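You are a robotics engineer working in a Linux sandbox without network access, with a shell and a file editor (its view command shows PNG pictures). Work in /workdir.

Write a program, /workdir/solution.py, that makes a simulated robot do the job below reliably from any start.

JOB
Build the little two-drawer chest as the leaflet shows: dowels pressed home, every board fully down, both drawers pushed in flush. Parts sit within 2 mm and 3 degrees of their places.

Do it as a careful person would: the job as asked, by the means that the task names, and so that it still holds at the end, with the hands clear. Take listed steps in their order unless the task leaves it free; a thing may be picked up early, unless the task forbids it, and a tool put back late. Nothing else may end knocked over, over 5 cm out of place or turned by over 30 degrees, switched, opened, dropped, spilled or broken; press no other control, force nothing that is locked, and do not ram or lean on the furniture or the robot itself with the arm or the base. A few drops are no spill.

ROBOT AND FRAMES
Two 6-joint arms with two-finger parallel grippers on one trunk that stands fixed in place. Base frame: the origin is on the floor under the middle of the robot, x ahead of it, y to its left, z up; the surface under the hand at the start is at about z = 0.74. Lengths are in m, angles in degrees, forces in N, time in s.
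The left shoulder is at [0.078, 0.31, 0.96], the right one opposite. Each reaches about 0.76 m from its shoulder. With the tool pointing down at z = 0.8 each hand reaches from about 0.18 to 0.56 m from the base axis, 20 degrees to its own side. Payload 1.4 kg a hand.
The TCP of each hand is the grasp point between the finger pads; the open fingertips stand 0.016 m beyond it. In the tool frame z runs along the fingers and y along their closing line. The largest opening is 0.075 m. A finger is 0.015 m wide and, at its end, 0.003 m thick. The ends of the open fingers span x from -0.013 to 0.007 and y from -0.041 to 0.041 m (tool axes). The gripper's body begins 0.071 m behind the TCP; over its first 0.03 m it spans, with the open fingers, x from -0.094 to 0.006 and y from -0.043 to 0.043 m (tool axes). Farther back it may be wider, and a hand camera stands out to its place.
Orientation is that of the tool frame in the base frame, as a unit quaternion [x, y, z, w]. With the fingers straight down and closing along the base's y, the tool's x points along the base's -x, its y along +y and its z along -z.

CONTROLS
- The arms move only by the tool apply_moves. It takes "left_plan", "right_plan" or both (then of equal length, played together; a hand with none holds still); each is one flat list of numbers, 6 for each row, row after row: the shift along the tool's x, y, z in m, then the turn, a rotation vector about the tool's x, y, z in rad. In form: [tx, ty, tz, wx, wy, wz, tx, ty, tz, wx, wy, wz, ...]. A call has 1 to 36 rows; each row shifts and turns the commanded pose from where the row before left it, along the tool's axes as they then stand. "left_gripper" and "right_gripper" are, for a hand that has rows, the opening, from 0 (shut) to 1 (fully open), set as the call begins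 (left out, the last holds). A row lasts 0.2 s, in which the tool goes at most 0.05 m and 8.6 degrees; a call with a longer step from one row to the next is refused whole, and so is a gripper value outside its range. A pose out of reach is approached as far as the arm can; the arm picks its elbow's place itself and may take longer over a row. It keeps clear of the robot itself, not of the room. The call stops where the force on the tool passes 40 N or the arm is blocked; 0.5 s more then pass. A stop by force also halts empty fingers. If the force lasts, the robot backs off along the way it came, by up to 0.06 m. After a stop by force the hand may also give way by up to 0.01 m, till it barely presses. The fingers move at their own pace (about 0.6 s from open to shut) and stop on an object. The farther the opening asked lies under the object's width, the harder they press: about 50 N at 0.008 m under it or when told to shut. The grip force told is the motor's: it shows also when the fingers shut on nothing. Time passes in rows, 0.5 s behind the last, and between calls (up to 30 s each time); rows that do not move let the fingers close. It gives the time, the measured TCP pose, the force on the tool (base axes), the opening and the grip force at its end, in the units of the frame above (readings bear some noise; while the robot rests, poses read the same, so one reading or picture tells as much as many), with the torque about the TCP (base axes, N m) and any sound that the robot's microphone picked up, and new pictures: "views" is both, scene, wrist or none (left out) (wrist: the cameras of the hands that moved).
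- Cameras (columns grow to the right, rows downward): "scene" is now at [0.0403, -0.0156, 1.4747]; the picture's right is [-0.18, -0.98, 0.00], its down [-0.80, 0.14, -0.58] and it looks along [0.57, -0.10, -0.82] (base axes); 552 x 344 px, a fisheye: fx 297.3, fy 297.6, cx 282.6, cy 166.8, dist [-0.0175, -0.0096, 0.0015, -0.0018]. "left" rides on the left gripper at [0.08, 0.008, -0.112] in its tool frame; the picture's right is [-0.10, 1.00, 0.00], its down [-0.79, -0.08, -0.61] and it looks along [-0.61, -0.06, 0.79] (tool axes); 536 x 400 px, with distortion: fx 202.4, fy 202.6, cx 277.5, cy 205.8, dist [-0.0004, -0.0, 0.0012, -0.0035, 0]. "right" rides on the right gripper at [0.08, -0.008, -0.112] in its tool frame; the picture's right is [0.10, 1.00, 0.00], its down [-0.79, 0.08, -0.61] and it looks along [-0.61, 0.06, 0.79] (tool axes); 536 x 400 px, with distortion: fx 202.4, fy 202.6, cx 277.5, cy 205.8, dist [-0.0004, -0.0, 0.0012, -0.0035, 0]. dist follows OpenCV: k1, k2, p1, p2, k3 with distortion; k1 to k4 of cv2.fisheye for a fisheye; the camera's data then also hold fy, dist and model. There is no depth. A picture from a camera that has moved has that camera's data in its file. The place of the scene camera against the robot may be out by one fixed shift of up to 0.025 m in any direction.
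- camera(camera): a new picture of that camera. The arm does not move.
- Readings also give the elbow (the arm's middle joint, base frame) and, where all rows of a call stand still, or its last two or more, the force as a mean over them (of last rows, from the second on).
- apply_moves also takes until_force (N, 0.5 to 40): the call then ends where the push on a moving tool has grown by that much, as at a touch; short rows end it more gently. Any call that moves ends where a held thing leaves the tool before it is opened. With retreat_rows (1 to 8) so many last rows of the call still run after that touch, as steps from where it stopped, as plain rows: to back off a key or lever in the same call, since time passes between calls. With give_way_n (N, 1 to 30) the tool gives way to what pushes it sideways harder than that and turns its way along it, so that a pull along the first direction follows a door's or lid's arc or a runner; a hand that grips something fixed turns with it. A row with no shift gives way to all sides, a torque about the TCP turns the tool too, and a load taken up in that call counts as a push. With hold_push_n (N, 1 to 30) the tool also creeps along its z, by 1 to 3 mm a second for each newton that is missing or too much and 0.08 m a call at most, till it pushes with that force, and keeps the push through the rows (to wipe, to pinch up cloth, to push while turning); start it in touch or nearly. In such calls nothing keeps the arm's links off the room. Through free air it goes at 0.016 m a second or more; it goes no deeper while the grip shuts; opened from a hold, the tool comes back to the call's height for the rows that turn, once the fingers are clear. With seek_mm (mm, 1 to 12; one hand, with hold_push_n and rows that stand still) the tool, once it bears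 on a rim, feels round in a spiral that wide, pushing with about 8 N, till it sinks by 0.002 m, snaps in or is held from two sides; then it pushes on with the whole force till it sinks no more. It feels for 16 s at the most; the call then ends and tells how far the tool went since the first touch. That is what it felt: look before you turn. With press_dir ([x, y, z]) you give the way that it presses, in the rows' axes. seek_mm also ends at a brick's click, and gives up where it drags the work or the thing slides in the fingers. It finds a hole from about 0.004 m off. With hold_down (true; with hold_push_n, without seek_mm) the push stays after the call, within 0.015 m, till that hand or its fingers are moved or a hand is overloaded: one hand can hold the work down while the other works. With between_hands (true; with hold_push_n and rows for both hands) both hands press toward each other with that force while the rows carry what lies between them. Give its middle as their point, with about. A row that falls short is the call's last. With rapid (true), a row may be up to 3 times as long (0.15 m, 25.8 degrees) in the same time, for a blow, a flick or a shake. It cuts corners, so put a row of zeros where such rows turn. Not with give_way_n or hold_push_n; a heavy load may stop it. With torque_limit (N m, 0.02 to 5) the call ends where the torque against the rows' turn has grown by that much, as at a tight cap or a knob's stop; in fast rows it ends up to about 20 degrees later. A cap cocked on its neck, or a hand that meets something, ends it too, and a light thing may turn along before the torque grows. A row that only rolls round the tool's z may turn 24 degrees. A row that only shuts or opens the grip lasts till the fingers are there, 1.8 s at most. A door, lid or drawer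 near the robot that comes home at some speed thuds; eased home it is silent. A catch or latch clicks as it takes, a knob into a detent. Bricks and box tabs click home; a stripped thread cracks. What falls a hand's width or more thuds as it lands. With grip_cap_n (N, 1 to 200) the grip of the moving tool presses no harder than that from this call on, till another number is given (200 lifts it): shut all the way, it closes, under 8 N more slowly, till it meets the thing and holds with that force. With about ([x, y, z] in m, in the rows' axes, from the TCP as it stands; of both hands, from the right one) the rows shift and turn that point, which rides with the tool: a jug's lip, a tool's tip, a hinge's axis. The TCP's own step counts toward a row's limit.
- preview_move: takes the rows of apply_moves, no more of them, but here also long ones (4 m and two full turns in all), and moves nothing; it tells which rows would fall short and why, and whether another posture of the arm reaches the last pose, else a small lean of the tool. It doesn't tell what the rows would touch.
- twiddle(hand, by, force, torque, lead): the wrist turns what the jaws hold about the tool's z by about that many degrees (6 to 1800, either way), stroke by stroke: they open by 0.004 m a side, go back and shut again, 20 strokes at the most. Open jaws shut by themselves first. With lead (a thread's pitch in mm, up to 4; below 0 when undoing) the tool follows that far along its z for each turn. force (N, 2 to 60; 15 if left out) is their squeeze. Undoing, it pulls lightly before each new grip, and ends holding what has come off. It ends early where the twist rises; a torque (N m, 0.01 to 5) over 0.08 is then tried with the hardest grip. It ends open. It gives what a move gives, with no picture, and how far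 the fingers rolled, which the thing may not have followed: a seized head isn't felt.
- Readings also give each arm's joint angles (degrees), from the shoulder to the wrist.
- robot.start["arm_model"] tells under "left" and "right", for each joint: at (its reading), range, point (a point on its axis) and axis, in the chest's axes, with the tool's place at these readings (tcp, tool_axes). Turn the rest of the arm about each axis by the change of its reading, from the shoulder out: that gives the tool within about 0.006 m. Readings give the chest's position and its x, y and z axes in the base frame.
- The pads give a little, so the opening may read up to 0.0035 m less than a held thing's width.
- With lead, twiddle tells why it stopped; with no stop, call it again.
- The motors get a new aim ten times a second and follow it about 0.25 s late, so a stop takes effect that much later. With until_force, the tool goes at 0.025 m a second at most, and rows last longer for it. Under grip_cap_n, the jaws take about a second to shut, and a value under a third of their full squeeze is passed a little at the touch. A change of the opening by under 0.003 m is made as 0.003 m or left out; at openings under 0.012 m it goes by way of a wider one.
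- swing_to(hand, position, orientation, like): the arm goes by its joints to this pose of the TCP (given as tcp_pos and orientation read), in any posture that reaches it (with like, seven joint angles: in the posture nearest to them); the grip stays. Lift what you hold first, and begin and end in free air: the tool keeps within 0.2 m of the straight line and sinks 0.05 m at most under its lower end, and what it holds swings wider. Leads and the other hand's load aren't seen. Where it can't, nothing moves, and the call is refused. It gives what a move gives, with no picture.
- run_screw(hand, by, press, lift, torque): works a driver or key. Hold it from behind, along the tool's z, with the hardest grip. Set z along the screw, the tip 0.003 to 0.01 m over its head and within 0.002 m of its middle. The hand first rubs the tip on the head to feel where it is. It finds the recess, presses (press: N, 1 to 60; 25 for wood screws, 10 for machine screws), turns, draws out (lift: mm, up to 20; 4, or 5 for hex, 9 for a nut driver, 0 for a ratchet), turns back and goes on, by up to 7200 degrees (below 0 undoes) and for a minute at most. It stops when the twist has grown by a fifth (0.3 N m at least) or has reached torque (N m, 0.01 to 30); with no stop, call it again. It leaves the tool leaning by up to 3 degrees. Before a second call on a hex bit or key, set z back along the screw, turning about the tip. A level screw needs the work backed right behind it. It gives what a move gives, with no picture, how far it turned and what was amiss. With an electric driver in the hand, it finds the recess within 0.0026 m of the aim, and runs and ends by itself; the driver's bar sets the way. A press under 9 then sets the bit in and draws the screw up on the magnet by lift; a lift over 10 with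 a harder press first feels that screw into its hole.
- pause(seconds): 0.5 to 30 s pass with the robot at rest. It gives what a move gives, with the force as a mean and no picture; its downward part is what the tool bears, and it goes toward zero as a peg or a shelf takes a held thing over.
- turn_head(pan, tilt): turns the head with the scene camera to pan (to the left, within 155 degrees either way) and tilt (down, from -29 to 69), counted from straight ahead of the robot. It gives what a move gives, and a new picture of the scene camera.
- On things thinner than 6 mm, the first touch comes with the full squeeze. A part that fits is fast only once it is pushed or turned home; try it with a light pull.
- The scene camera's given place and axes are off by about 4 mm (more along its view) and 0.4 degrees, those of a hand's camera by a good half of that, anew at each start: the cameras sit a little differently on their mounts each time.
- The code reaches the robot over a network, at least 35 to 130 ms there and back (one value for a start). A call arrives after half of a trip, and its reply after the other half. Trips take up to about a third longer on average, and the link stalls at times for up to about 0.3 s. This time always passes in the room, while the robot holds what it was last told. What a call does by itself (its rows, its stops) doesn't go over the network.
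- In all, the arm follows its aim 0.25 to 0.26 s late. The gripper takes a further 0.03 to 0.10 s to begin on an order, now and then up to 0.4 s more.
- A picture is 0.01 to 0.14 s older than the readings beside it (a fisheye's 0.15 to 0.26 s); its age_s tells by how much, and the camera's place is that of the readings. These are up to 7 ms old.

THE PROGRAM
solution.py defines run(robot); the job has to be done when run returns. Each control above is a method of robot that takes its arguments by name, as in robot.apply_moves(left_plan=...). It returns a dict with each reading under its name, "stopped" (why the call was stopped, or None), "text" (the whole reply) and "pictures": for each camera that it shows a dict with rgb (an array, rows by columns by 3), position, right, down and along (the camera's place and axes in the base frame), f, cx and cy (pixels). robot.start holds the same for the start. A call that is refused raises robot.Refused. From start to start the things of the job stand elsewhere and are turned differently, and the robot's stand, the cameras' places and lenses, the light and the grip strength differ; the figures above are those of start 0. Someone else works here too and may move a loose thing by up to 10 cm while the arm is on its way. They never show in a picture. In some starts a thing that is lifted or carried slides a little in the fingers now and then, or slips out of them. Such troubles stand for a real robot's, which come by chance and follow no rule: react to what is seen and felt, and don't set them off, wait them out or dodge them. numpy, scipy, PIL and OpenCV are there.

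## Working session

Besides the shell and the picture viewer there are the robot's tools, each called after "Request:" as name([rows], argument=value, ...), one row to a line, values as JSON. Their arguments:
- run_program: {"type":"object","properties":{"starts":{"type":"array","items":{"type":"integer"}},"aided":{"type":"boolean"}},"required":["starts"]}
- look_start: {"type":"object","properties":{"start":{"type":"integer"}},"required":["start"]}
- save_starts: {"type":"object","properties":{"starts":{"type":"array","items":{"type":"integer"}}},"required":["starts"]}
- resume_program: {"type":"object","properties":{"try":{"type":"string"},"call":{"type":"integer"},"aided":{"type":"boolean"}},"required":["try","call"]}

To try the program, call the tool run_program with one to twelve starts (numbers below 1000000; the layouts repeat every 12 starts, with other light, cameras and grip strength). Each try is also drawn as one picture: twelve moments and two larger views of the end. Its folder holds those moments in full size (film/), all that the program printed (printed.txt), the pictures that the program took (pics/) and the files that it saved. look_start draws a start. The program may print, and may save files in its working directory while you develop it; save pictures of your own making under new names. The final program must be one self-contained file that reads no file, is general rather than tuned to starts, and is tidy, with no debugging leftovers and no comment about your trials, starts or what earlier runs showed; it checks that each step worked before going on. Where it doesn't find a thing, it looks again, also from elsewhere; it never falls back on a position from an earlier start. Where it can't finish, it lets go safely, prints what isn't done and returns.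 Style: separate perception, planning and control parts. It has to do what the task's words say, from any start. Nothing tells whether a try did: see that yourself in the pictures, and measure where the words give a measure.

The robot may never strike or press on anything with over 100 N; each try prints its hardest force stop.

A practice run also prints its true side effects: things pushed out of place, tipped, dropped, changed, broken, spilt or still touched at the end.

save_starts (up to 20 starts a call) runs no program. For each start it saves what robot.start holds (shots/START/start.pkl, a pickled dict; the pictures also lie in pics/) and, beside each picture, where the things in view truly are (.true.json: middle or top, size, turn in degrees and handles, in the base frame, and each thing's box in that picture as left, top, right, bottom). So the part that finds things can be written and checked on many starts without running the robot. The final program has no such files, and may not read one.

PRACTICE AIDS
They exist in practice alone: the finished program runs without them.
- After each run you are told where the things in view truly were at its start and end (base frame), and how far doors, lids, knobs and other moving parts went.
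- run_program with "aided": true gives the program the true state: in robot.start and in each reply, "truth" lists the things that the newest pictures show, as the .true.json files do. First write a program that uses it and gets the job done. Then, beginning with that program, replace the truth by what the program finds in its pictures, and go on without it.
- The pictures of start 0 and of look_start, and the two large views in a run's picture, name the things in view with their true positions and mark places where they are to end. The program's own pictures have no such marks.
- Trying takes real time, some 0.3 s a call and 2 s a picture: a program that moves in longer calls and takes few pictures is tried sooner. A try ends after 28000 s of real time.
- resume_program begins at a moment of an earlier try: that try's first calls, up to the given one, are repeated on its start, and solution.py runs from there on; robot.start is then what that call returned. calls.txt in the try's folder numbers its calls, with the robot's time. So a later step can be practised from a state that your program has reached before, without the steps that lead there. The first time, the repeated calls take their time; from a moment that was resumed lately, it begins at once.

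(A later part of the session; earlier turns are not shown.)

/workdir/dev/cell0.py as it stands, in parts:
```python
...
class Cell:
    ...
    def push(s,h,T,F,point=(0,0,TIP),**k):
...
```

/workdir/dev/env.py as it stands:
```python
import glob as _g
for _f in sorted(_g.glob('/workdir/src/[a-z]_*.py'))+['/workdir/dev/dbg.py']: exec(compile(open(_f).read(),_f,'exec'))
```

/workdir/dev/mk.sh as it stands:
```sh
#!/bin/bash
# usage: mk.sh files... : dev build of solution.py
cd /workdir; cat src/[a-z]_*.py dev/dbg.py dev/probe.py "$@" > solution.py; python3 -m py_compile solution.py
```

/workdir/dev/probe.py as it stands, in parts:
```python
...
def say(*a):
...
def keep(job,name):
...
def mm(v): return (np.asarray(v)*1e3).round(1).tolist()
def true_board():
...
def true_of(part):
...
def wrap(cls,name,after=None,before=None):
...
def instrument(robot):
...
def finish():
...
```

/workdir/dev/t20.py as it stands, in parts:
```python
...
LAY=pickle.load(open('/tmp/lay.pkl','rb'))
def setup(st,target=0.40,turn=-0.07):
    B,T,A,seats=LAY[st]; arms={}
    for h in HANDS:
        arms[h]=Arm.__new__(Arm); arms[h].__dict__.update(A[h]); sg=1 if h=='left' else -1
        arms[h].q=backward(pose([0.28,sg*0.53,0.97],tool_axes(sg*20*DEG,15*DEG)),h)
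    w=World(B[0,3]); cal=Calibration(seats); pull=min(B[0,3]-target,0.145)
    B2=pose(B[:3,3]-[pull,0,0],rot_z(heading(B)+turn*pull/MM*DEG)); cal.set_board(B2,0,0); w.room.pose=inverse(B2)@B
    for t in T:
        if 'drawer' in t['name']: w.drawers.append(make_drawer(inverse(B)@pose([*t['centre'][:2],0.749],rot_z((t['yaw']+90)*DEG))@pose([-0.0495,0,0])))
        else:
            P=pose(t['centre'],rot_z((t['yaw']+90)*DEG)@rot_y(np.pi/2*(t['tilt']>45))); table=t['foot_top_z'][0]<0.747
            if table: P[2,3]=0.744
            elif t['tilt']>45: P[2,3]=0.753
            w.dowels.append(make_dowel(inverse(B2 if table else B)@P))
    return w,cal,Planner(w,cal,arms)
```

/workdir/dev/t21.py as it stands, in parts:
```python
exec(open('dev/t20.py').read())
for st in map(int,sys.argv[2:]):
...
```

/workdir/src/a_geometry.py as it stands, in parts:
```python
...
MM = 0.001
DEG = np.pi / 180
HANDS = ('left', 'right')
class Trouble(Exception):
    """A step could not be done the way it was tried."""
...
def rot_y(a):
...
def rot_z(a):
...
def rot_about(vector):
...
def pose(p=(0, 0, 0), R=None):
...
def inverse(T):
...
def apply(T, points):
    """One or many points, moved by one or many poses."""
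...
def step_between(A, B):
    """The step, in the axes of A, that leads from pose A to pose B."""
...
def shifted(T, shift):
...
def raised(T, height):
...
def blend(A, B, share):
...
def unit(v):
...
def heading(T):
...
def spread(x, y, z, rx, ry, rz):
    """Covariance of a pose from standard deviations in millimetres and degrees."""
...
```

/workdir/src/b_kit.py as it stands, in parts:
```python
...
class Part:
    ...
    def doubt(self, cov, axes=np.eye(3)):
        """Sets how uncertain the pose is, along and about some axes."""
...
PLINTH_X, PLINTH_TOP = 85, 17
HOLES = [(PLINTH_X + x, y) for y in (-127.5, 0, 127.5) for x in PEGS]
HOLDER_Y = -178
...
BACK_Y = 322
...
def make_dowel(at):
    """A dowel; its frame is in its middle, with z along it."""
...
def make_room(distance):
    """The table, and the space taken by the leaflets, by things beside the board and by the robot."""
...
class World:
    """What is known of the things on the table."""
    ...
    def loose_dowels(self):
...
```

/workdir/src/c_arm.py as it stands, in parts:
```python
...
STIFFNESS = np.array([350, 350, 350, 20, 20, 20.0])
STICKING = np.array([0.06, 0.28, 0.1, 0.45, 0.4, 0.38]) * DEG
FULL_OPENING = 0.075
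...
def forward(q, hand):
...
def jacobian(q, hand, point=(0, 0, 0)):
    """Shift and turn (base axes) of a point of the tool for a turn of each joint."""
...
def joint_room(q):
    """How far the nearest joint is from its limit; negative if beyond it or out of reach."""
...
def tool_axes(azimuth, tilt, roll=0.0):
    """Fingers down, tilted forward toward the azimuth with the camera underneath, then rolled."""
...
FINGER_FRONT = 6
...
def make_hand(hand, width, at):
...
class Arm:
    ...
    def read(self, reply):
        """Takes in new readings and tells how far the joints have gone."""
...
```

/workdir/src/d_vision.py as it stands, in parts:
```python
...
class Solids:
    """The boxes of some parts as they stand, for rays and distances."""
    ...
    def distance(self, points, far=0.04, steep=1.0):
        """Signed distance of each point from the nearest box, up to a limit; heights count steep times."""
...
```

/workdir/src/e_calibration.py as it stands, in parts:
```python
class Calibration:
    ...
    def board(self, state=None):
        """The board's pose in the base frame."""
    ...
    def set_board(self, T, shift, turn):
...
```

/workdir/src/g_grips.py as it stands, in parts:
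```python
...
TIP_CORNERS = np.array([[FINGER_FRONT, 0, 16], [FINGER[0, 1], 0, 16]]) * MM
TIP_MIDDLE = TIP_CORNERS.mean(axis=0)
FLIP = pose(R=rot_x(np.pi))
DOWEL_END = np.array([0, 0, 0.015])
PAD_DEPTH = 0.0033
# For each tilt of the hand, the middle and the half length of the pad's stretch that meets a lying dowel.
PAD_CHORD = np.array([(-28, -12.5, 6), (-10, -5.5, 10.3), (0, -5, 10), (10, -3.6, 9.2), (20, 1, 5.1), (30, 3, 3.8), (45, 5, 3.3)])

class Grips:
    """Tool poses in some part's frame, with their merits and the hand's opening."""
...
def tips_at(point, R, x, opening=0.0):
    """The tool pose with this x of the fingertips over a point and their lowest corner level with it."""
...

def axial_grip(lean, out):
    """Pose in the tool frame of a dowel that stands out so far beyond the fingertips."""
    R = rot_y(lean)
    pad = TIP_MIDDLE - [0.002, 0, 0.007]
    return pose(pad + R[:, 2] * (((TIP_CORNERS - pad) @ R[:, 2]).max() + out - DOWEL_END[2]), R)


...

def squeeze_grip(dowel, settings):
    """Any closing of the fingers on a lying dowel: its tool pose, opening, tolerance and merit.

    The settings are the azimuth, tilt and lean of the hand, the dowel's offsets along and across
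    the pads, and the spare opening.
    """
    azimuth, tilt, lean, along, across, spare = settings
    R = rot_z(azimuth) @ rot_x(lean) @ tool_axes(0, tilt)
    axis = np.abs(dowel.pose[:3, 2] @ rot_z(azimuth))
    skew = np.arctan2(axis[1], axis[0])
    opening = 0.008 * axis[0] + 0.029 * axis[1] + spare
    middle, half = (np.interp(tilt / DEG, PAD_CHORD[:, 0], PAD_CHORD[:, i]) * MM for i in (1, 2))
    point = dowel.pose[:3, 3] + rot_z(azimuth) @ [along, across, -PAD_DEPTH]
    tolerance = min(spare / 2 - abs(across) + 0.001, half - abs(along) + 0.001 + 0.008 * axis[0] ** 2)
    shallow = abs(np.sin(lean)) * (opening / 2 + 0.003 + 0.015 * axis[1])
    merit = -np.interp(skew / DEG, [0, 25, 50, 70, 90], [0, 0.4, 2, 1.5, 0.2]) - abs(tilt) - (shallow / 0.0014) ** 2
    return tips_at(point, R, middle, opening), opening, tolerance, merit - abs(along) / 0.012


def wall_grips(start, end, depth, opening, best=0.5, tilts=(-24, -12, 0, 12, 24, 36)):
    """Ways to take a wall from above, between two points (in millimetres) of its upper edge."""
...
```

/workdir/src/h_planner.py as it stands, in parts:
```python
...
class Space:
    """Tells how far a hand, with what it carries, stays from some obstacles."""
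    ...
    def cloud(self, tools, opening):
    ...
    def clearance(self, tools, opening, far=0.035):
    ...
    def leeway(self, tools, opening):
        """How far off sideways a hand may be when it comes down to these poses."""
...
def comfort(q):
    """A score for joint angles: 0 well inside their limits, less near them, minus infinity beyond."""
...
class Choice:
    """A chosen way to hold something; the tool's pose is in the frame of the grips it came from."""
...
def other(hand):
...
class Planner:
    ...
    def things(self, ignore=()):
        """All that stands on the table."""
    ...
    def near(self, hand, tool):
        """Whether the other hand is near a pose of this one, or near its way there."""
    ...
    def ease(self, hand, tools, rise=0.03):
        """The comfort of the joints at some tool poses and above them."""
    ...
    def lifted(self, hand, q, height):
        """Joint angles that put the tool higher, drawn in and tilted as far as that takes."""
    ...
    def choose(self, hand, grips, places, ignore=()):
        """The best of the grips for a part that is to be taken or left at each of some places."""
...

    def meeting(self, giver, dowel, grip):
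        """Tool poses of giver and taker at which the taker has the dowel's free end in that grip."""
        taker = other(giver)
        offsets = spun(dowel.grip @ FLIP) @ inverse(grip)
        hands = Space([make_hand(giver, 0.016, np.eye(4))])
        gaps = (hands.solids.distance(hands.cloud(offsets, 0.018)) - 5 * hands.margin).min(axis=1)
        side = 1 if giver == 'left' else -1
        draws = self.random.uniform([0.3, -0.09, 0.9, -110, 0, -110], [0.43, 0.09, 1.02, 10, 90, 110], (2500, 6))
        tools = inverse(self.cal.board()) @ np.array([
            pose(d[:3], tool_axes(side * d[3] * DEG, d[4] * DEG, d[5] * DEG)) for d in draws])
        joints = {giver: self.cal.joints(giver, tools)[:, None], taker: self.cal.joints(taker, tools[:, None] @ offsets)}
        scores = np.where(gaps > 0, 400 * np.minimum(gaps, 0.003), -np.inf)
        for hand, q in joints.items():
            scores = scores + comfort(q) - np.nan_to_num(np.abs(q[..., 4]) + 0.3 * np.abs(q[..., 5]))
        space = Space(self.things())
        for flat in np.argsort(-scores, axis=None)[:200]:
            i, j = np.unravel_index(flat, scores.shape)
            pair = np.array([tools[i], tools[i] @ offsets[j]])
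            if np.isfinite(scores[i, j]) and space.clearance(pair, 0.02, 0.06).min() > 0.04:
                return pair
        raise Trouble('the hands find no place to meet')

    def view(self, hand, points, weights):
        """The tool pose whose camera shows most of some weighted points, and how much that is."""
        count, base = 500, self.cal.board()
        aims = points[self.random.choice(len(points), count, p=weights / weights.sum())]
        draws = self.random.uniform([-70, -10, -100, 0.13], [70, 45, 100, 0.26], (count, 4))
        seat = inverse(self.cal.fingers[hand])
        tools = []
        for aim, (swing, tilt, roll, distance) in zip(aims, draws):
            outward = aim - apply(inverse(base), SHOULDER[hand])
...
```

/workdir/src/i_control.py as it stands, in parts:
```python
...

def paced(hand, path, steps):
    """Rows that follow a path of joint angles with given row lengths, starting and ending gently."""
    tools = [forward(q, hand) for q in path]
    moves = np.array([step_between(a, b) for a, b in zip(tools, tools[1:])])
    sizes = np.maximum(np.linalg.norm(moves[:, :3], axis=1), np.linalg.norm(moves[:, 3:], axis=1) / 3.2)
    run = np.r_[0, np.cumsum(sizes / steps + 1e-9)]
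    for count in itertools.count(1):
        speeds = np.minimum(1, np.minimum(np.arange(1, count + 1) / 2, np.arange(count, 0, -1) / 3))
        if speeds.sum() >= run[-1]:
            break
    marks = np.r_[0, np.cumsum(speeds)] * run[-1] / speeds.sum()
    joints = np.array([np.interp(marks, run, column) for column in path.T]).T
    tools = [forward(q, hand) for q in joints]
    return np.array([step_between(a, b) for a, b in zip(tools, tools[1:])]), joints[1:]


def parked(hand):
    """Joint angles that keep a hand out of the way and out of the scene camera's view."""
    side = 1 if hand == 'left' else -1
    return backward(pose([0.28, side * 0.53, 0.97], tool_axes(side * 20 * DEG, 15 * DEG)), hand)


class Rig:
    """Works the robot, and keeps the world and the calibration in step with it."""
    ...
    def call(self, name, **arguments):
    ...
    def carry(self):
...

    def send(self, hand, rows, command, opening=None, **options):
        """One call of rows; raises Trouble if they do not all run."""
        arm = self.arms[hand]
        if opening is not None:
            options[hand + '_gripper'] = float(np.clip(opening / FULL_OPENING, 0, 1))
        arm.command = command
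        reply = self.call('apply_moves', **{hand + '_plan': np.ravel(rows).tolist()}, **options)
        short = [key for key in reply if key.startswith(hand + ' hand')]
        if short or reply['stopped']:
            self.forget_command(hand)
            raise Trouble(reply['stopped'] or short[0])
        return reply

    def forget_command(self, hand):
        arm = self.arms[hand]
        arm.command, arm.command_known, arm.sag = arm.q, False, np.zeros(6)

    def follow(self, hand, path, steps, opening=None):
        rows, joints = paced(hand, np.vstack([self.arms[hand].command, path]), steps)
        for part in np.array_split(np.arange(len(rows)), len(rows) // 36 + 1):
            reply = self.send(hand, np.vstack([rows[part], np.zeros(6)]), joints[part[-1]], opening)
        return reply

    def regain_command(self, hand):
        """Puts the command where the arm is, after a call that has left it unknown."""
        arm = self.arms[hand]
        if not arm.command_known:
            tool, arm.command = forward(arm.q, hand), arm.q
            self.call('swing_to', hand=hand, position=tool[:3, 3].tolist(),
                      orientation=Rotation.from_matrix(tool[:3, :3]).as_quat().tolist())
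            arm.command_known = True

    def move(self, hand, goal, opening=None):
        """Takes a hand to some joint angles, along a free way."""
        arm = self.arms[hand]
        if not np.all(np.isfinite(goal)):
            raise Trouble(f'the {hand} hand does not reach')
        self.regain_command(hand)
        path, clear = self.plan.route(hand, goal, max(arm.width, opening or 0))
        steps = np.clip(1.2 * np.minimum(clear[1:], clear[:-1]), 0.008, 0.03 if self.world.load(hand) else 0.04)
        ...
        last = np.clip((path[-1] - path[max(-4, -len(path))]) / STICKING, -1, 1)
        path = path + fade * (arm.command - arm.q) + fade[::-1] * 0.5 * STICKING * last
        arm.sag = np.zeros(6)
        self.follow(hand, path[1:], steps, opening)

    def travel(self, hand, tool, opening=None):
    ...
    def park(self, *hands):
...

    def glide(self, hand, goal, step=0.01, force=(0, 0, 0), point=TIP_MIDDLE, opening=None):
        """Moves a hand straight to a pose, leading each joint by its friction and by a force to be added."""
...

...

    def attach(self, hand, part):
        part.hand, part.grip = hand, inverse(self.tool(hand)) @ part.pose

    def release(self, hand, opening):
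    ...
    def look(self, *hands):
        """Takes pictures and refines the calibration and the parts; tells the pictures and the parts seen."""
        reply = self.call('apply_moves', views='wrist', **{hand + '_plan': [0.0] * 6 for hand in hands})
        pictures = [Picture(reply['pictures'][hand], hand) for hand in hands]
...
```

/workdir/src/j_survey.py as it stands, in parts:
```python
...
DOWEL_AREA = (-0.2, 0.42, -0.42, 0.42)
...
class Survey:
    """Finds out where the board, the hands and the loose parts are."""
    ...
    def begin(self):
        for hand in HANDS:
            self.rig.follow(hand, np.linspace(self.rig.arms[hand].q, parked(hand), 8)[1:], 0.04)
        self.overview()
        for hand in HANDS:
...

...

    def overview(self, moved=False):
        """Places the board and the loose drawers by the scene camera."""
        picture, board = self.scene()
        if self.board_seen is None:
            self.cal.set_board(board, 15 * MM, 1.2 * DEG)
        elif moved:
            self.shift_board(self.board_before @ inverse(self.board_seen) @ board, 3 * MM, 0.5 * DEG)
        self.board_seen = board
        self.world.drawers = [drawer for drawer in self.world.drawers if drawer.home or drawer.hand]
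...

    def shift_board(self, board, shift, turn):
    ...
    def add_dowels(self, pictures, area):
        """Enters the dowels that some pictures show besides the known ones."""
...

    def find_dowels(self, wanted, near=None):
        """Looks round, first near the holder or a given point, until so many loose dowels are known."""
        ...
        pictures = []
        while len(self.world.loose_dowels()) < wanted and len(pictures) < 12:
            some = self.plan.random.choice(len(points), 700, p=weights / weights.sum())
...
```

```bash
cd /workdir; python3 - <<'EOF'
def sub(f,a,b):
    s=open(f).read(); assert a in s,(f,a); open(f,'w').write(s.replace(a,b,1))
def cut(f,a,b,new):
    s=open(f).read(); i=s.index(a); j=s.index(b,i) if b else len(s); open(f,'w').write(s[:i]+new+s[j:])
C='src/i_control.py'
cut(C,'def paced(','def parked','''def rows_along(hand, joints):
    tools = [forward(q, hand) for q in joints]
    return np.array([step_between(a, b) for a, b in zip(tools, tools[1:])])


def paced(paths, steps):
    """Joint angles, row by row, along the hands' paths: with given row lengths, starting and ending gently."""
    moves = np.array([rows_along(hand, path) for hand, path in paths.items()])
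    sizes = np.maximum(np.linalg.norm(moves[..., :3], axis=2), np.linalg.norm(moves[..., 3:], axis=2) / 3.2).max(axis=0)
    run = np.r_[0, np.cumsum(sizes / steps + 1e-9)]
    for count in itertools.count(1):
        speeds = np.minimum(1, np.minimum(np.arange(1, count + 1) / 2, np.arange(count, 0, -1) / 3))
        if speeds.sum() >= run[-1]:
            break
    marks = np.r_[0, np.cumsum(speeds), speeds.sum()] * run[-1] / speeds.sum()
    return {hand: np.array([np.interp(marks, run, column) for column in path.T]).T for hand, path in paths.items()}


''')
cut(C,'    def send(','    def forget_command','''    def send(self, joints, opening=None, **options):
        """One call of rows through the joint angles of one or both hands; raises Trouble if they do not all run."""
        for hand, path in joints.items():
            options[hand + '_plan'] = rows_along(hand, path).ravel().tolist()
            if opening is not None:
                options[hand + '_gripper'] = float(np.clip(opening / FULL_OPENING, 0, 1))
            self.arms[hand].command = path[-1]
        try:
            reply = self.call('apply_moves', **options)
            fault = reply['stopped'] or next((key for key in reply if 'hand out of reach' in key), None)
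            if fault:
                raise Trouble(fault)
        except Trouble:
            for hand in joints:
                self.forget_command(hand)
            raise
        return reply

    def hold_still(self, *hands, rows=1, **options):
        return self.send({hand: [self.arms[hand].command] * (rows + 1) for hand in hands}, **options)

''')
cut(C,'    def follow(','    def regain_command','''    def follow(self, paths, steps, opening=None):
        joints = paced({hand: np.vstack([self.arms[hand].command, path]) for hand, path in paths.items()}, steps)
        for first in range(0, min(map(len, joints.values())) - 1, 36):
            self.send({hand: path[first:first + 37] for hand, path in joints.items()}, opening)

''')
sub(C,"fade[::-1] * 0.5 * STICKING * last","fade[::-1] * 0.8 * STICKING * last")
sub(C,"self.follow(hand, path[1:], steps, opening)","self.follow({hand: path[1:]}, steps, opening)")
cut(C,'    def glide(','    def attach','''    def course(self, hand, goal, force=(0, 0, 0), point=TIP_MIDDLE):
        """Commands that move a hand straight to a pose, leading each joint by its friction and by a force to be added."""
        self.regain_command(hand)
        arm = self.arms[hand]
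        start, shares = self.tool(hand) @ pose(point), np.linspace(0, 1, 9)
        tools = np.array([blend(start, goal @ pose(point), share) for share in shares]) @ pose(-point)
        path = self.cal.joints(hand, tools, arm.sense)
        way = path[-1] - path[0]
        path += self.cal.joints(hand, goal, np.where(np.abs(way) > 0.15 * DEG, np.sign(way), arm.sense)) - path[-1]
        if not np.all(np.isfinite(path)):
            raise Trouble(f'the {hand} hand does not reach')
        moving = np.abs(way) > np.array([0.03, 0.03, 0.04, 0.06, 0.08, 0.25]) * DEG
        lead = arm.command - arm.q
        taut = (lead - arm.sag) * np.sign(way) > 0.5 * STICKING
        lead = np.where(moving & ~taut, arm.sag + STICKING * np.sign(way), lead)
        extra = jacobian(path[-1], hand, point)[:3].T @ self.cal.board()[:3, :3] @ force / STIFFNESS
        path = path[1:] + lead + shares[1:, None] * extra
        path[-1] = np.where(moving, path[-1], arm.command + extra)
        return path

    def glide(self, hand, goal, step=0.008, **options):
        self.follow({hand: self.course(hand, goal, **options)}, step)

    def error(self, hand, goal, point=TIP_MIDDLE):
        """How far a point of the hand is from where the goal puts it."""
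        return apply(self.tool(hand), point) - apply(goal, point)

    def settle(self, hand, goal, point=TIP_MIDDLE, within=0.0008, tries=4, way=(0, 0, 1)):
        """Corrects a hand until a point of it is where the goal puts it; along a given way it may be further off."""
        for _ in range(tries):
            error = self.error(hand, goal, point)
            askew = np.linalg.norm(step_between(self.tool(hand), goal)[3:])
            if np.linalg.norm(error - 0.6 * (error @ way) * np.asarray(way)) < within and askew < 1.0 * DEG:
                break
            self.glide(hand, goal, point=point)

    def relax(self, *hands):
        """Takes back the commands to where the arms are, so that they no longer push."""
        for hand in hands:
            self.regain_command(hand)
        self.follow({hand: [self.arms[hand].q] for hand in hands}, 0.015)
        for hand in hands:
            self.arms[hand].sag = np.zeros(6)

    def rise(self, hand, height, step=0.01):
        """Lifts a hand straight up, or as nearly so as the arm can."""
        self.glide(hand, self.cal.tool(hand, self.plan.lifted(hand, self.arms[hand].q, height)), step)

    def press(self, hand, force, way=(0, 0, -1), rows=8, **options):
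        """Presses along a direction of the board frame, and tells if something snapped home."""
        try:
            reply = self.hold_still(hand, rows=rows, hold_push_n=force,
                                    press_dir=(self.tool(hand)[:3, :3].T @ way).tolist(), **options)
        finally:
            self.forget_command(hand)
        return 'snap' in str(reply.get('heard'))

    def set_fingers(self, hand, opening, **options):
        self.hold_still(hand, opening=opening, **options)
        return self.arms[hand].width

''')
sub(C,"reply = self.call('apply_moves', views='wrist', **{hand + '_plan': [0.0] * 6 for hand in hands})","reply = self.hold_still(*hands, views='wrist')")
sub('src/j_survey.py','''        for hand in HANDS:
            self.rig.follow(hand, np.linspace(self.rig.arms[hand].q, parked(hand), 8)[1:], 0.04)
''','''        self.rig.follow({hand: np.linspace(self.rig.arms[hand].q, parked(hand), 8)[1:] for hand in HANDS}, 0.04)
''')
G='src/g_grips.py'
cut(G,'PAD_CHORD =','\n\nclass','PAD_CHORD = np.array([(-28, -8, 8), (-15, -2.9, 8.6), (0, -1.7, 7.6), (15, 0.4, 6.3), (30, 3.8, 3.8), (45, 6, 3.3)])\n')
cut(G,'def axial_grip','def squeeze_grip','''def axial_grip(lean, overlap):
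    """Pose in the tool frame of a dowel that is held by so much of its length, with its z pointing out."""
    R = rot_y(lean)
    pad = TIP_MIDDLE - [0.002, 0, 0.007]
    return pose(pad + R[:, 2] * (((TIP_CORNERS - pad) @ R[:, 2]).max() + DOWEL_END[2] - overlap), R)


def spun(T, count=24):
    """A pose turned about its own z by equal steps."""
    return np.array([T @ pose(R=rot_z(a)) for a in np.linspace(0, 2 * np.pi, count, endpoint=False)])


def stands(dowel):
    return abs(dowel.pose[2, 2]) > 0.8


def standing_grips(point, overlap, leans=(12, 20, 28)):
    """Ways to hold a dowel by its upper end while it stands with its middle at a point."""
    return Grips(0.02, [(tool, -abs(lean - 12) / 5) for lean in leans
                        for tool in spun(pose(point) @ FLIP) @ inverse(axial_grip(lean * DEG, overlap))])


def free_end_grips(place):
    """Ways to take a lying dowel that leave one of its ends free."""
    middle, axis = place[:3, 3], place[:3, 2]
    turns = [(way, tilt, tool_axes(np.arctan2(way[1], way[0]), tilt * DEG)) for way in (axis, -axis) for tilt in (0, 8, 16)]
    return Grips(0.018, [(tips_at(middle + 0.0045 * way - [0, 0, PAD_DEPTH], R, FINGER_FRONT * MM), -abs(tilt - 5) / 20)
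                         for way, tilt, R in turns])


def plumb(tool, grip, foot):
    """The tool pose near a given one at which the held dowel stands upright with its foot at a point."""
    axis = tool[:3, :3] @ grip[:3, 2]
    turn = np.cross(axis, [0, 0, -1])
    R = rot_about(turn / np.sinc(np.arccos(np.clip(-axis[2], -1, 1)) / np.pi)) @ tool[:3, :3]
    return pose(foot - R @ apply(grip, DOWEL_END), R)


def clamped(grip, lengthwise):
    """A dowel's pose in the tool frame once the shut fingers have drawn it in line, with z toward its free end."""
    axis = np.array([0.0, 1, 0]) if lengthwise else unit(grip[:3, 2] * [1, 0, 1])
    middle = grip[:3, 3] * [1, 0, 1]
    axis = axis if axis @ (middle - TIP_MIDDLE + [0.002, 0, 0.004]) >= 0 else -axis
    across = np.array([1.0, 0, 0]) if lengthwise else np.array([axis[2], 0, -axis[0]])
    return pose(middle, np.c_[across, np.cross(axis, across), axis])


''')
P='src/h_planner.py'
cut(P,'    def meeting(','    def view(','''    def meeting(self, dowel, lean, overlap):
        """Tool poses of giver and taker at which the taker has a held dowel's free end, with that overlap if there is room."""
        giver, taker = dowel.hand, other(dowel.hand)
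        hands = Space([make_hand(giver, 0.016, np.eye(4))])
        for overlap in np.arange(overlap, 0.008, -0.001):
            offsets = spun(dowel.grip @ FLIP) @ inverse(axial_grip(lean, overlap))
            gaps = (hands.solids.distance(hands.cloud(offsets, 0.018)) - 5 * hands.margin).min(axis=1)
            if np.sum(gaps > 0.0015) >= 4:
                break
        side = 1 if giver == 'left' else -1
        draws = self.random.uniform([0.3, -0.09, 0.86, -110, -10, -110], [0.45, 0.09, 1.0, 10, 90, 110], (2500, 6))
        tools = inverse(self.cal.board()) @ np.array([
            pose(d[:3], tool_axes(side * d[3] * DEG, d[4] * DEG, d[5] * DEG)) for d in draws])
        takers = tools[:, None] @ offsets
        joints = {giver: self.cal.joints(giver, tools)[:, None], taker: self.cal.joints(taker, takers)}
        scores = np.where(gaps > 0, 400 * np.minimum(gaps, 0.003), -np.inf) - 8 * tools[:, None, 2, 3]
        scores += comfort(self.cal.joints(taker, shifted(takers, 0.05 * (tools @ dowel.grip)[:, None, :3, 2])))
        for (hand, q), T in zip(joints.items(), (tools[:, None], takers)):
            sees_board = -(T[..., :3, :3] @ inverse(self.cal.fingers[hand])[:3, 2])[..., 2]
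            scores += comfort(q) - np.nan_to_num(np.abs(q[..., 4]) + 0.3 * np.abs(q[..., 5])) + np.minimum(sees_board, 0.4)
        space = Space(self.things())
        for flat in np.argsort(-scores, axis=None)[:300]:
            i, j = np.unravel_index(flat, scores.shape)
            pair = np.array([tools[i], takers[i, j]])
            if np.isfinite(scores[i, j]) and space.clearance(pair, 0.02, 0.06).min() > 0.03:
                return pair
        raise Trouble('the hands find no place to meet')

''')
EOF
cat > src/k_board.py <<'EOF'


# ======================================================================================
# The job: handling parts, and bringing the work within reach
# ======================================================================================

UP = np.array([0, 0, 1.0])
# What each hand takes hold of to slide the work board, and how wide that is.
HANDLES = {'right': (wall_grips((-105, HOLDER_Y, 11.3), (105, HOLDER_Y, 11.3), 0.008, 0.04, tilts=(0, 10, 20, 30)), 0.03),
           'left': (wall_grips((-77, BACK_Y, 16), (-75, BACK_Y, 16), 0.008, 0.026, tilts=(15, 20, 25, 30)), 0.012)}


class Bench:
    """Takes hold of parts and moves them about."""

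    def __init__(self, survey):
        self.survey, self.rig, self.world, self.cal, self.plan = survey, survey.rig, survey.world, survey.cal, survey.plan

    def go(self, hand, tool, opening=None):
        """Takes a hand to a pose, with the other one out of its way."""
        if self.plan.near(hand, tool):
            self.rig.park(other(hand))
        self.rig.travel(hand, tool, opening)

    def line_up(self, hand, aim, gap, point=TIP_MIDDLE, way=UP, within=0.0008):
        """Brings a hand, under its camera's eye, to a gap short of the pose that the aim gives by the latest picture."""
        for _ in range(3):
            self.rig.settle(hand, shifted(aim(), gap * way), point, within, way=way)
            self.rig.look(hand)
            error = self.rig.error(hand, shifted(aim(), gap * way), point)
            if np.linalg.norm(error - 0.6 * (error @ way) * way) < 1.6 * within:
                break

    def grip(self, hand, *widths):
        """Shuts the fingers, and checks that they have stopped on something of one of these widths."""
        width = self.rig.set_fingers(hand, 0)
        if not any(-0.004 < width - wanted < 0.0025 for wanted in widths):
            raise Trouble(f'the {hand} fingers have missed their hold')
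        return width

    def take_handle(self, hand, moved):
        grips, width = HANDLES[hand]
        grips = copy.copy(grips)
        grips.merits = grips.merits / 3 + self.plan.ease(hand, moved @ grips.tools)
        for _ in range(3):
            choice = self.plan.choose(hand, grips, [np.eye(4)])
            if not choice:
                raise Trouble(f'the {hand} hand finds no hold on the work board')
            self.go(hand, raised(choice.tool, 0.05 if hand == 'right' else 0.075), choice.opening)
            self.survey.add_dowels(self.rig.look(hand)[0], DOWEL_AREA)
            if Space(self.plan.things()).leeway(choice.tool, choice.opening) > 0.002:
                break
        self.rig.settle(hand, raised(choice.tool, 0.05 if hand == 'right' else 0.075), within=0.002)
        self.line_up(hand, lambda: choice.tool, 0.014, within=0.0012)
        self.rig.glide(hand, choice.tool)
        self.grip(hand, width)
        return choice.opening

    def slide_board(self, goal):
        """Slides the work board with both hands to a pose in the base frame."""
        start = self.cal.board()
        moved = inverse(start) @ goal
        openings = {hand: self.take_handle(hand, moved) for hand in HANDS}
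        first = {hand: self.rig.tool(hand) for hand in HANDS}
        way = unit(moved[:3, 3])
        try:
            for stride in range(10):
                gaps = {hand: apply(moved, first[hand][:3, 3]) - self.rig.tool(hand)[:3, 3] for hand in HANDS}
                left_over = max(gap @ way for gap in gaps.values())
                if left_over < 0.005:
                    break
                rest = max(left_over - 0.05, 0)
                self.rig.follow({hand: self.rig.course(hand, shifted(moved @ first[hand], -rest * way), force=way * 4 * (stride == 0))
                                 for hand in HANDS}, 0.006)
        finally:
            self.rig.relax(*HANDS)
            before, after = (np.array([tools[hand][:3, 3] * [1, 1, 0] for hand in HANDS])
                             for tools in (first, {hand: self.rig.tool(hand) for hand in HANDS}))
            R = rot_z(np.diff([np.arctan2(*(ends[0] - ends[1])[1::-1]) for ends in (before, after)])[0])
            self.survey.shift_board(start @ pose(after.mean(axis=0) - R @ before.mean(axis=0), R), 4 * MM, 0.7 * DEG)
            self.world.dowels = [dowel for dowel in self.world.dowels if dowel.home]
            for hand in HANDS:
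                self.rig.release(hand, openings[hand])
            for hand in HANDS:
                self.rig.rise(hand, 0.09, 0.012)
            for hand in HANDS:
                self.rig.look(hand)
EOF
cat > src/l_dowels.py <<'EOF'


# ======================================================================================
# The job: the dowels
# ======================================================================================

DEEP, SHALLOW = 0.0155, 0.0105
DOWEL_SINKS = 0.011
IN_HAND = spread(1, 0.3, 1, 1.5, 4, 1)


def hole_mouth(hole):
    return np.array([*hole, PLINTH_TOP]) * MM


class Dowelling:
    """Picks up the dowels, stands them up by passing them from hand to hand, and presses them into the plinth."""

    def __init__(self, bench):
        self.bench, self.survey, self.rig, self.world, self.plan = bench, bench.survey, bench.rig, bench.world, bench.plan
        self.empty = list(HOLES)
        self.misses = []

    def ease_at(self, hand, hole):
        """How easily a hand presses a dowel into a hole, and how far it leans for that."""
        options = [(standing_grips(hole_mouth(hole) + [0, 0, 0.01], DEEP, [lean]), lean) for lean in (12, 18, 24)]
        return max(((grips.merits + self.plan.ease(hand, grips.tools)).max(), lean * DEG) for grips, lean in options)

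    def holes_of(self, hand):
        """The empty holes that a hand serves about as well as the other one; those it serves far better come first."""
        lead = {hole: max(self.ease_at(hand, hole)[0], -20) - max(self.ease_at(other(hand), hole)[0], -20) for hole in self.empty}
        return sorted((hole for hole in self.empty if lead[hole] > -1), key=lambda hole: -lead[hole])

    def advance(self):
        """Does the next thing toward one more dowel in the plinth."""
        dowel = next((dowel for dowel in self.world.dowels if dowel.hand), None)
        if dowel is None:
            self.pick()
        elif abs(dowel.grip[1, 2]) > 0.5 or self.overlap(dowel) > 0.0185:
            self.lay_out(dowel)
        elif self.holes_of(dowel.hand) and dowel.grip[2, 2] > 0.8 and self.overlap(dowel) > 0.012:
            self.insert(dowel, self.holes_of(dowel.hand)[0])
        else:
            self.hand_over(dowel)

    @staticmethod
    def overlap(dowel):
        """How much of a held dowel's length is not clear of the fingers, counted from its held end."""
        along = np.arange(-0.015, 0.0151, 0.0005)
        points = apply(dowel.grip, along[:, None] * UP) * [1, 0, 1]
        between = Solids([make_hand('', 0, np.eye(4))]).distance(points) < 0.0002
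        return along[between].max(initial=-0.015) + 0.015

    def way_to_take(self, hand, dowel, squeeze):
        if stands(dowel):
            grips = standing_grips(dowel.pose[:3, 3], DEEP if self.holes_of(hand) else SHALLOW)
        elif squeeze:
            return self.plan.squeeze(hand, dowel)
        else:
            grips = free_end_grips(dowel.pose)
        return self.plan.choose(hand, grips, [np.eye(4)], [dowel])

    def choose_dowel(self):
        """The loose dowel that is best taken next, the way to take it, and whether that is a mere squeeze."""
        serves = {hand: bool(self.holes_of(hand)) for hand in HANDS}
        best = (-np.inf, None, Choice(), False)
        for squeeze in (False, True):
            for dowel, hand in itertools.product(self.world.loose_dowels(), HANDS):
                if squeeze and (best[0] > -3.5 or stands(dowel)):
                    continue
                choice = self.way_to_take(hand, dowel, squeeze)
                direct = serves[hand] if stands(dowel) else serves[other(hand)]
                missed = sum(np.linalg.norm(dowel.pose[:3, 3] - miss) < 0.015 for miss in self.misses)
                worth = choice.score - 2.5 * squeeze - 1.5 * (not direct and not squeeze) + 2 * stands(dowel) - 2 * missed
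                best = max(best, (worth, dowel, choice, squeeze), key=lambda option: option[0])
        return best[1:]

    def pick(self):
        if not self.world.loose_dowels():
            self.survey.find_dowels(len(self.empty))
        dowel, choice, squeeze = self.choose_dowel()
        if not choice:
            raise Trouble('no loose dowel can be taken')
        hand, planned = choice.hand, dowel.pose
        self.misses.append(planned[:3, 3])
        self.bench.go(hand, raised(choice.tool, 0.04), choice.opening)
        dowel.cov = dowel.cov + spread(1.5, 1.5, 1.5, 3, 3, 0) * (not stands(dowel))
        if dowel not in self.rig.look(hand)[1]:
            self.world.dowels.remove(dowel)
            self.survey.find_dowels(len(self.world.loose_dowels()) + 1, planned[:3, 3], 3)
            return
        if np.linalg.norm(step_between(planned, dowel.pose)[:5] * [1, 1, 1, 0.015, 0.015]) > 0.002:
            choice, planned = self.way_to_take(hand, dowel, squeeze), dowel.pose
            if not choice:
                return
            self.bench.go(hand, raised(choice.tool, 0.04), choice.opening)

        def aim():
            return shifted(choice.tool, (dowel.pose - planned)[:3, 3] * [1, 1, stands(dowel)])

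        self.bench.line_up(hand, aim, 0.019 if stands(dowel) else 0.011)
        self.rig.glide(hand, raised(aim(), 0 if stands(dowel) else -0.0015), 0.005)
        self.clamp(hand, dowel)
        self.rig.rise(hand, 0.04)
        self.check_hold(dowel)

    def clamp(self, hand, dowel):
        width = self.bench.grip(hand, 0.008, 0.03)
        dowel.hand, dowel.cov = hand, IN_HAND
        dowel.grip = clamped(inverse(self.rig.tool(hand)) @ dowel.pose, width > 0.02)
        self.rig.carry()

    def check_hold(self, dowel):
        """Measures how a dowel sits in the fingers."""
        dowel.cov = dowel.cov + IN_HAND
        self.rig.look(dowel.hand)
        if self.rig.arms[dowel.hand].width < 0.003:
            raise Trouble('the dowel has slipped from the fingers')

    def lay_out(self, dowel):
        """Lays a held dowel on the loose top, where there is room to take it by one end."""
        hand = dowel.hand
        picker = other(hand) if not self.holes_of(other(hand)) else hand
        axis = dowel.pose[:3, 2]
        level = rot_about(np.cross(axis, unit(axis * [1, 1, 0]))) @ dowel.pose[:3, :3]
        places = [self.world.top.pose @ pose((x, y, 0.019), rot_z(turn) @ level) for x in (-0.02, 0.01)
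                  for y in np.arange(-0.09, 0.1, 0.03) for turn in np.arange(0, 360, 15) * DEG]
        tools = np.array(places) @ inverse(dowel.grip)
        picks = np.array([free_end_grips(place).tools for place in places])
        sideways = np.array([abs(place[:3, 2] @ self.world.top.pose[:3, 1]) for place in places])
        scores = self.plan.ease(hand, tools) + self.plan.ease(picker, picks).max(axis=1) - 2 * sideways
        space = Space(self.plan.things([self.world.top]))
        whole = Space(self.plan.things())
        for i in np.argsort(-scores)[:60]:
            if np.isfinite(scores[i]) and space.clearance(tools[i], 0.04) > 0.008 and whole.leeway(raised(tools[i], 0.004), 0.04) > 0.003:
                break
        else:
            raise Trouble('there is no room to lay the dowel down')
        self.bench.go(hand, raised(tools[i], 0.03))
        self.rig.look(hand)
        self.rig.settle(hand, raised(tools[i], 0.008), within=0.002)
        self.rig.glide(hand, raised(tools[i], -0.001), 0.004)
        self.rig.release(hand, self.rig.arms[hand].width + 0.008)
        dowel.pose = pose([*dowel.pose[:2, 3], places[i][2, 3]], places[i][:3, :3])
        dowel.doubt(spread(3, 3, 0.4, 1, 1, 8))
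        self.rig.rise(hand, 0.035)
        self.rig.look(hand)

    def hand_over(self, dowel):
        giver, taker = dowel.hand, other(dowel.hand)
        holes = self.holes_of(taker)
        lean, overlap = (self.ease_at(taker, holes[0])[1], DEEP) if holes else (12 * DEG, SHALLOW)
        giving, taking = self.plan.meeting(dowel, lean, overlap)
        self.bench.go(giver, giving)
        self.check_hold(dowel)
        offset = inverse(giving @ dowel.grip) @ taking
        self.rig.travel(taker, shifted(taking, 0.05 * dowel.pose[:3, 2]), 0.02)
        wanted = axial_grip(lean, min(overlap, 0.028 - self.overlap(dowel)))

        def aim():
            options = spun(dowel.pose @ FLIP, 360) @ inverse(wanted)
            return options[np.argmax(np.sum(options[:, :3, :3] * taking[:3, :3], axis=(1, 2)))]

        for gap in (0.032, overlap + 0.004, overlap + 0.004):
            self.rig.look(*HANDS)
            self.rig.settle(taker, shifted(aim(), gap * dowel.pose[:3, 2]), way=dowel.pose[:3, 2])
        self.rig.glide(taker, aim(), 0.005)
        self.rig.settle(taker, aim(), within=0.0012, tries=2, way=np.zeros(3))
        self.rig.look(*HANDS)
        self.clamp(taker, dowel)
        self.rig.set_fingers(giver, 0.02)
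        self.rig.glide(giver, self.rig.tool(giver) @ pose((0, 0, -0.04)))
        self.rig.look(*HANDS)
        self.rig.park(giver)
        self.check_hold(dowel)

    def insert(self, dowel, hole):
        hand, mouth = dowel.hand, hole_mouth(hole)
        grips = Grips(0.01, [(tool, 0) for tool in spun(pose(mouth + DOWEL_END) @ FLIP, 48) @ inverse(dowel.grip)])
        grips.merits = -np.abs(self.plan.cal.joints(hand, grips.tools)[:, 4]) * 6
        choice = self.plan.choose(hand, grips, [np.eye(4)])
        if not choice:
            raise Trouble(f'the {hand} hand does not reach the hole')
        self.bench.go(hand, raised(choice.tool, 0.025))
        self.check_hold(dowel)
        foot = apply(dowel.grip, DOWEL_END)
        self.bench.line_up(hand, lambda: plumb(choice.tool, dowel.grip, mouth), 0.004, foot)
        snapped = self.rig.press(hand, 22, seek_mm=6)
        if not snapped and apply(dowel.pose, DOWEL_END)[2] > mouth[2] - 0.005:
            self.rig.rise(hand, 0.012)
            raise Trouble('the dowel has not found its hole')
        self.rig.relax(hand)
        self.rig.release(hand, 0.02)
        self.empty.remove(hole)
        dowel.home, dowel.pose = True, pose(mouth + DOWEL_END - DOWEL_SINKS * UP)
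        dowel.cov = spread(0.3, 0.3, 0.3 if snapped else 2, 0.5, 0.5, 0.5)
        self.rig.rise(hand, 0.035)
        self.rig.look(hand)
EOF
python3 - <<'EOF'
def sub(f,a,b):
    s=open(f).read(); assert a in s,(f,a); open(f,'w').write(s.replace(a,b,1))
S='/workdir/src/j_survey.py'
sub(S,"def find_dowels(self, wanted, near=None):","def find_dowels(self, wanted, near=None, views=12):")
sub(S,"len(pictures) < 12","len(pictures) < views")
sub(S,"    def overview(self, moved=False):","    def overview(self):")
sub(S,'''        if self.board_seen is None:
            self.cal.set_board(board, 15 * MM, 1.2 * DEG)
        elif moved:
            self.shift_board(self.board_before @ inverse(self.board_seen) @ board, 3 * MM, 0.5 * DEG)
''','''        if self.board_seen is None:
            self.cal.set_board(board, 15 * MM, 1.2 * DEG)
''')
sub('/workdir/src/l_dowels.py',"        offset = inverse(giving @ dowel.grip) @ taking\n","")
EOF
cat > dev/y2.py <<'EOF'
def show(d): return mm(d.pose[:3,3])
def hooks():
    for n in ('pick','lay_out','hand_over','insert'):
        wrap(Dowelling,n,before=lambda s,*a,n=n:say('==',n,*[(d.hand,mm(d.grip[:3,3]),d.grip[:3,2].round(2).tolist(),mm(s.overlap(d))) for d in a[:1]],*a[1:]))
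    wrap(Dowelling,'choose_dowel',lambda s,r:r[0] and say('chosen',show(r[0]),true_of(r[0]),r[1].hand,round(r[1].score,1),'squeeze' if r[2] else ''))
    wrap(Rig,'set_fingers',lambda s,r,h,o,**k:say('fingers',h[0],mm(o),mm(r),'tip',mm(apply(s.tool(h),TIP_MIDDLE))))
    wrap(Rig,'press',lambda s,r,h,*a,**k:say('press',h[0],a,r,s.arms[h].force,[mm(apply(d.pose,DOWEL_END)) for d in s.world.dowels if d.hand]))
def run(robot):
    instrument(robot); hooks()
    try:
        w=World(); rig=Rig(P,w); sv=Survey(rig); b=Bench(sv); sv.begin()
        say('fingers',[mm((rig.cal.seat[h]@rig.cal.fingers[h])[:3,3]) for h in HANDS])
        for d in w.drawers: say('drawer',mm(apply(d.pose,[.0495,0,.0365])),round(heading(d.pose)/DEG,1),true_of(d))
        B=rig.cal.board(); b.slide_board(shifted(B,[-min(B[0,3]-0.4,0.145),0,0]))
        B=true_board(); say('board',mm(B[:3,3]),heading(B)/DEG,'est',mm(rig.cal.board()[:3,3]),heading(rig.cal.board())/DEG)
        sv.find_dowels(6); say('dowels',[(show(d),true_of(d)[0]) for d in w.dowels])
        dw=Dowelling(b); keep(dw,'found')
        for i in range(14):
            dw.advance()
            if len(dw.empty)<=3: break
        print('empty',len(dw.empty))
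    except Exception: print(traceback.format_exc()[-500:])
    finally: finish()
EOF
dev/mk.sh dev/y2.py
cat > dev/t25.py <<'EOF'
exec(open('dev/t20.py').read().replace("World(B[0,3])","World(); w.room=make_room(B[0,3])").replace('turn=-0.07','turn=0'))
for st in range(12):
    w,cal,pl=setup(st,target=0.6); w,cal,pl=setup(st)
    B=LAY[st][0]; B2=cal.board(); cal.set_board(B,0,0); moved=inverse(B)@B2; out=[]
    for h in HANDS:
        g=copy.copy(HANDLES[h][0]); g.merits=g.merits/3+pl.ease(h,moved@g.tools); c=pl.choose(h,g,[np.eye(4)])
        out.append((round(c.score,1),c.tool[:3,3].round(3).tolist() if c else None,round(np.arccos(-c.tool[2,2])/DEG) if c else None))
    print(st,B[:2,3].round(3),out)
w,cal,pl=setup(0)
for giver in HANDS:
  for name,grip in (('free',clamped(inverse(free_end_grips(pose(R=rot_y(np.pi/2))).tools[1])@pose(R=rot_y(np.pi/2)),False)),('axial',axial_grip(12*DEG,SHALLOW))):
    d=make_dowel(np.eye(4)); d.hand=giver; d.grip=grip; t=time.time(); pair=pl.meeting(d,12*DEG,DEEP)
    print(giver,name,Dowelling.overlap(d),grip[:3,2].round(2),round(time.time()-t,2),pair[0][:3,3].round(3),[(cal.joints(h,T)/DEG).round() for h,T in zip((giver,other(giver)),pair)],[T[:3,2].round(2) for T in pair],(inverse(pair[1])@pair[0]@grip)[:3,3])
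EOF
python3 dev/t25.py
```

```text
0 [0.535 0.015] [(np.float64(-5.6), [-0.081, 0.322, 0.023], 15), (np.float64(-0.6), [0.037, -0.178, 0.018], 20)]
1 [0.5 0.1] [(np.float64(-5.6), [-0.081, 0.322, 0.023], 15), (np.float64(-0.0), [-0.003, -0.178, 0.019], 10)]
2 [0.5 0.2] [(np.float64(-5.6), [-0.081, 0.322, 0.023], 15), (np.float64(-0.5), [0.013, -0.178, 0.017], 30)]
3 [0.515 0.041] [(np.float64(-5.6), [-0.081, 0.322, 0.023], 15), (np.float64(-0.2), [0.018, -0.178, 0.019], 10)]
4 [0.499 0.197] [(np.float64(-5.6), [-0.081, 0.322, 0.023], 15), (np.float64(-2.3), [-0.066, -0.178, 0.019], 10)]
5 [0.512 0.156] [(np.float64(-5.6), [-0.081, 0.322, 0.023], 15), (np.float64(-0.4), [0.016, -0.178, 0.018], 20)]
6 [ 0.503 -0.045] [(np.float64(-5.6), [-0.081, 0.322, 0.023], 15), (np.float64(-0.0), [-0.003, -0.178, 0.019], 10)]
7 [0.486 0.167] [(np.float64(-5.6), [-0.081, 0.322, 0.023], 15), (np.float64(-0.0), [-0.003, -0.178, 0.019], 10)]
8 [ 0.515 -0.011] [(np.float64(-5.6), [-0.081, 0.322, 0.023], 15), (np.float64(-0.0), [-0.003, -0.178, 0.019], 10)]
9 [0.5 0.1] [(np.float64(-5.6), [-0.081, 0.322, 0.023], 15), (np.float64(-0.7), [-0.087, -0.178, 0.019], 10)]
10 [ 0.5  -0.05] [(np.float64(-5.6), [-0.081, 0.322, 0.023], 15), (np.float64(-0.0), [-0.003, -0.178, 0.019], 10)]
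11 [ 0.55 -0.05] [(np.float64(-5.6), [-0.081, 0.322, 0.023], 15), (np.float64(-0.6), [0.037, -0.178, 0.018], 20)]
left free 0.01100000000000001 [ 0.99 -0.   -0.14] 0.14 [0.003 0.04  0.25 ] [array([-27.,  14.,  88.,  57.,   6., -84.]), array([ 40.,   8., 142., -48.,   1.,  96.])] [array([ 0.27, -0.25, -0.93]), array([ 0.75,  0.63, -0.21])] [-0.0003 -0.      0.0168]Traceback (most recent call last):
  File "/workdir/dev/t25.py", line 12, in <module>
    d=make_dowel(np.eye(4)); d.hand=giver; d.grip=grip; t=time.time(); pair=pl.meeting(d,12*DEG,DEEP)
                                                                            ~~~~~~~~~~^^^^^^^^^^^^^^^
  File "/workdir/src/h_planner.py", line 201, in meeting
    raise Trouble('the hands find no place to meet')
Trouble: the hands find no place to meet
```

```bash
cd /workdir; cat > dev/t26.py <<'EOF'
exec(open('dev/t20.py').read().replace("World(B[0,3])","World(); w.room=make_room(B[0,3])").replace('turn=-0.07','turn=0'))
w,cal,pl=setup(1); sp=Space(pl.things())
for dep in (0.008,0.006):
  for op in (0.02,0.026):
    for x in (-79,-75):
      g=wall_grips((x-1, BACK_Y, 16), (x+1, BACK_Y, 16), dep, op, tilts=(10,15,20,25,30,35,40))
      print(dep,op,x,(sp.leeway(g.tools[:7],op)*1e3).round(1))
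d=make_dowel(np.eye(4)); d.grip=axial_grip(12*DEG,SHALLOW); hands = Space([make_hand('left', 0.016, np.eye(4))])
offsets = spun(d.grip @ FLIP) @ inverse(axial_grip(12*DEG, DEEP)); print(((hands.solids.distance(hands.cloud(offsets, 0.018)) - 5 * hands.margin).min(axis=1)*1e3).round(1))
rng=np.random.default_rng(0); draws = rng.uniform([0.3, -0.15, 0.86, -130, -10, -110], [0.55, 0.15, 1.1, 10, 110, 110], (20000, 6))
tools = inverse(cal.board()) @ np.array([pose(d[:3], tool_axes(d[3] * DEG, d[4] * DEG, d[5] * DEG)) for d in draws])
room=np.minimum(joint_room(cal.joints('left',tools))[:,None],joint_room(cal.joints('right',tools[:,None]@offsets)))
print((room>0).sum(),(room>8*DEG).sum())
for f in np.argsort(-room,axis=None)[:12]:
    i,j=np.unravel_index(f,room.shape); print(draws[i].round(2),j,(cal.joints('left',tools[i])/DEG).round(),(cal.joints('right',tools[i]@offsets[j])/DEG).round(),sp.clearance(np.array([tools[i],tools[i]@offsets[j]]),0.02,0.1).round(3))
EOF
python3 dev/t26.py
```

```text
0.008 0.02 -79 [  3.7   3.7   1.   -8.  -15.9 -22.6 -27.9]
0.008 0.02 -75 [  3.7   3.7   3.7  -4.  -11.9 -18.6 -23.9]
0.008 0.026 -79 [  0.7   0.7   0.7  -8.  -15.9 -22.6 -27.9]
0.008 0.026 -75 [  0.7   0.7   0.7  -4.  -11.9 -18.6 -23.9]
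0.006 0.02 -79 [  3.7   3.8   1.   -8.  -15.9 -22.6 -27.9]
0.006 0.02 -75 [  3.7   3.7   3.9  -4.  -11.9 -18.6 -23.9]
0.006 0.026 -79 [  0.7   0.8   1.   -8.  -15.9 -22.6 -27.9]
0.006 0.026 -75 [  0.7   0.7   4.1  -4.  -11.9 -18.6 -23.9]
[4.  4.4 5.  5.6 6.  6.7 5.1 4.1 4.2 4.7 5.2 6.  6.6 6.  5.2 4.7 4.2 4.1 5.1 6.7 6.  5.6 5.  4.4]
1071 120
[  0.31   0.01   1.1  -86.59  84.82 -95.73] 23 [-23.  -4. 132. -26.  63. -85.] [ 25. -11. 151. -57. -44.  88.] [ 0.021 -0.018]
[  0.45  -0.14   1.03 -97.84  92.98 -86.2 ] 0 [-32.  53.  76. -46.  66. -93.] [ -7.  12. 137. -56. -65.  83.] [0.094 0.094]
[  0.45  -0.14   1.03 -97.84  92.98 -86.2 ] 23 [-32.  53.  76. -46.  66. -93.] [ -7.  14. 137. -66. -65.  75.] [0.094 0.094]
[  0.45  -0.14   1.03 -97.84  92.98 -86.2 ] 1 [-32.  53.  76. -46.  66. -93.] [ -7.  11. 136. -47. -65.  91.] [0.094 0.094]
[  0.41  -0.14   0.95 -98.24  93.09 -89.92] 1 [-34.  56.  89. -63.  64. -96.] [ -8.  18. 150. -64. -65.  90.] [0.094 0.059]
[  0.31   0.01   1.1  -86.59  84.82 -95.73] 22 [-23.  -4. 132. -26.  63. -85.] [ 25. -10. 151. -63. -44.  76.] [ 0.021 -0.014]
[  0.32  -0.03   1.05 -77.45  88.84 -93.05] 0 [-31.   6. 139. -54.  46. -92.] [ 12.  -0. 148. -57. -66.  93.] [0.016 0.018]
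[  0.32  -0.03   1.05 -77.45  88.84 -93.05] 23 [-31.   6. 139. -54.  46. -92.] [ 12.   2. 148. -67. -66.  85.] [0.016 0.017]
[  0.31  -0.04   1.08 -86.87  93.46 -61.26] 2 [-31.   5. 131. -52.  56. -66.] [ 13. -13. 152. -53. -57.  95.] [ 0.033 -0.007]
[  0.31   0.01   1.1  -86.59  84.82 -95.73] 11 [-23.  -4. 132. -26.  63. -85.] [ 27. -14. 152. -53. -67. -94.] [0.021 0.04 ]
[  0.31   0.01   1.1  -86.59  84.82 -95.73] 21 [-23.  -4. 132. -26.  63. -85.] [ 25.  -9. 152. -68. -45.  65.] [ 0.021 -0.002]
[  0.31  -0.04   1.08 -86.87  93.46 -61.26] 1 [-31.   5. 131. -52.  56. -66.] [ 13. -12. 153. -61. -57.  85.] [ 0.033 -0.008]
```

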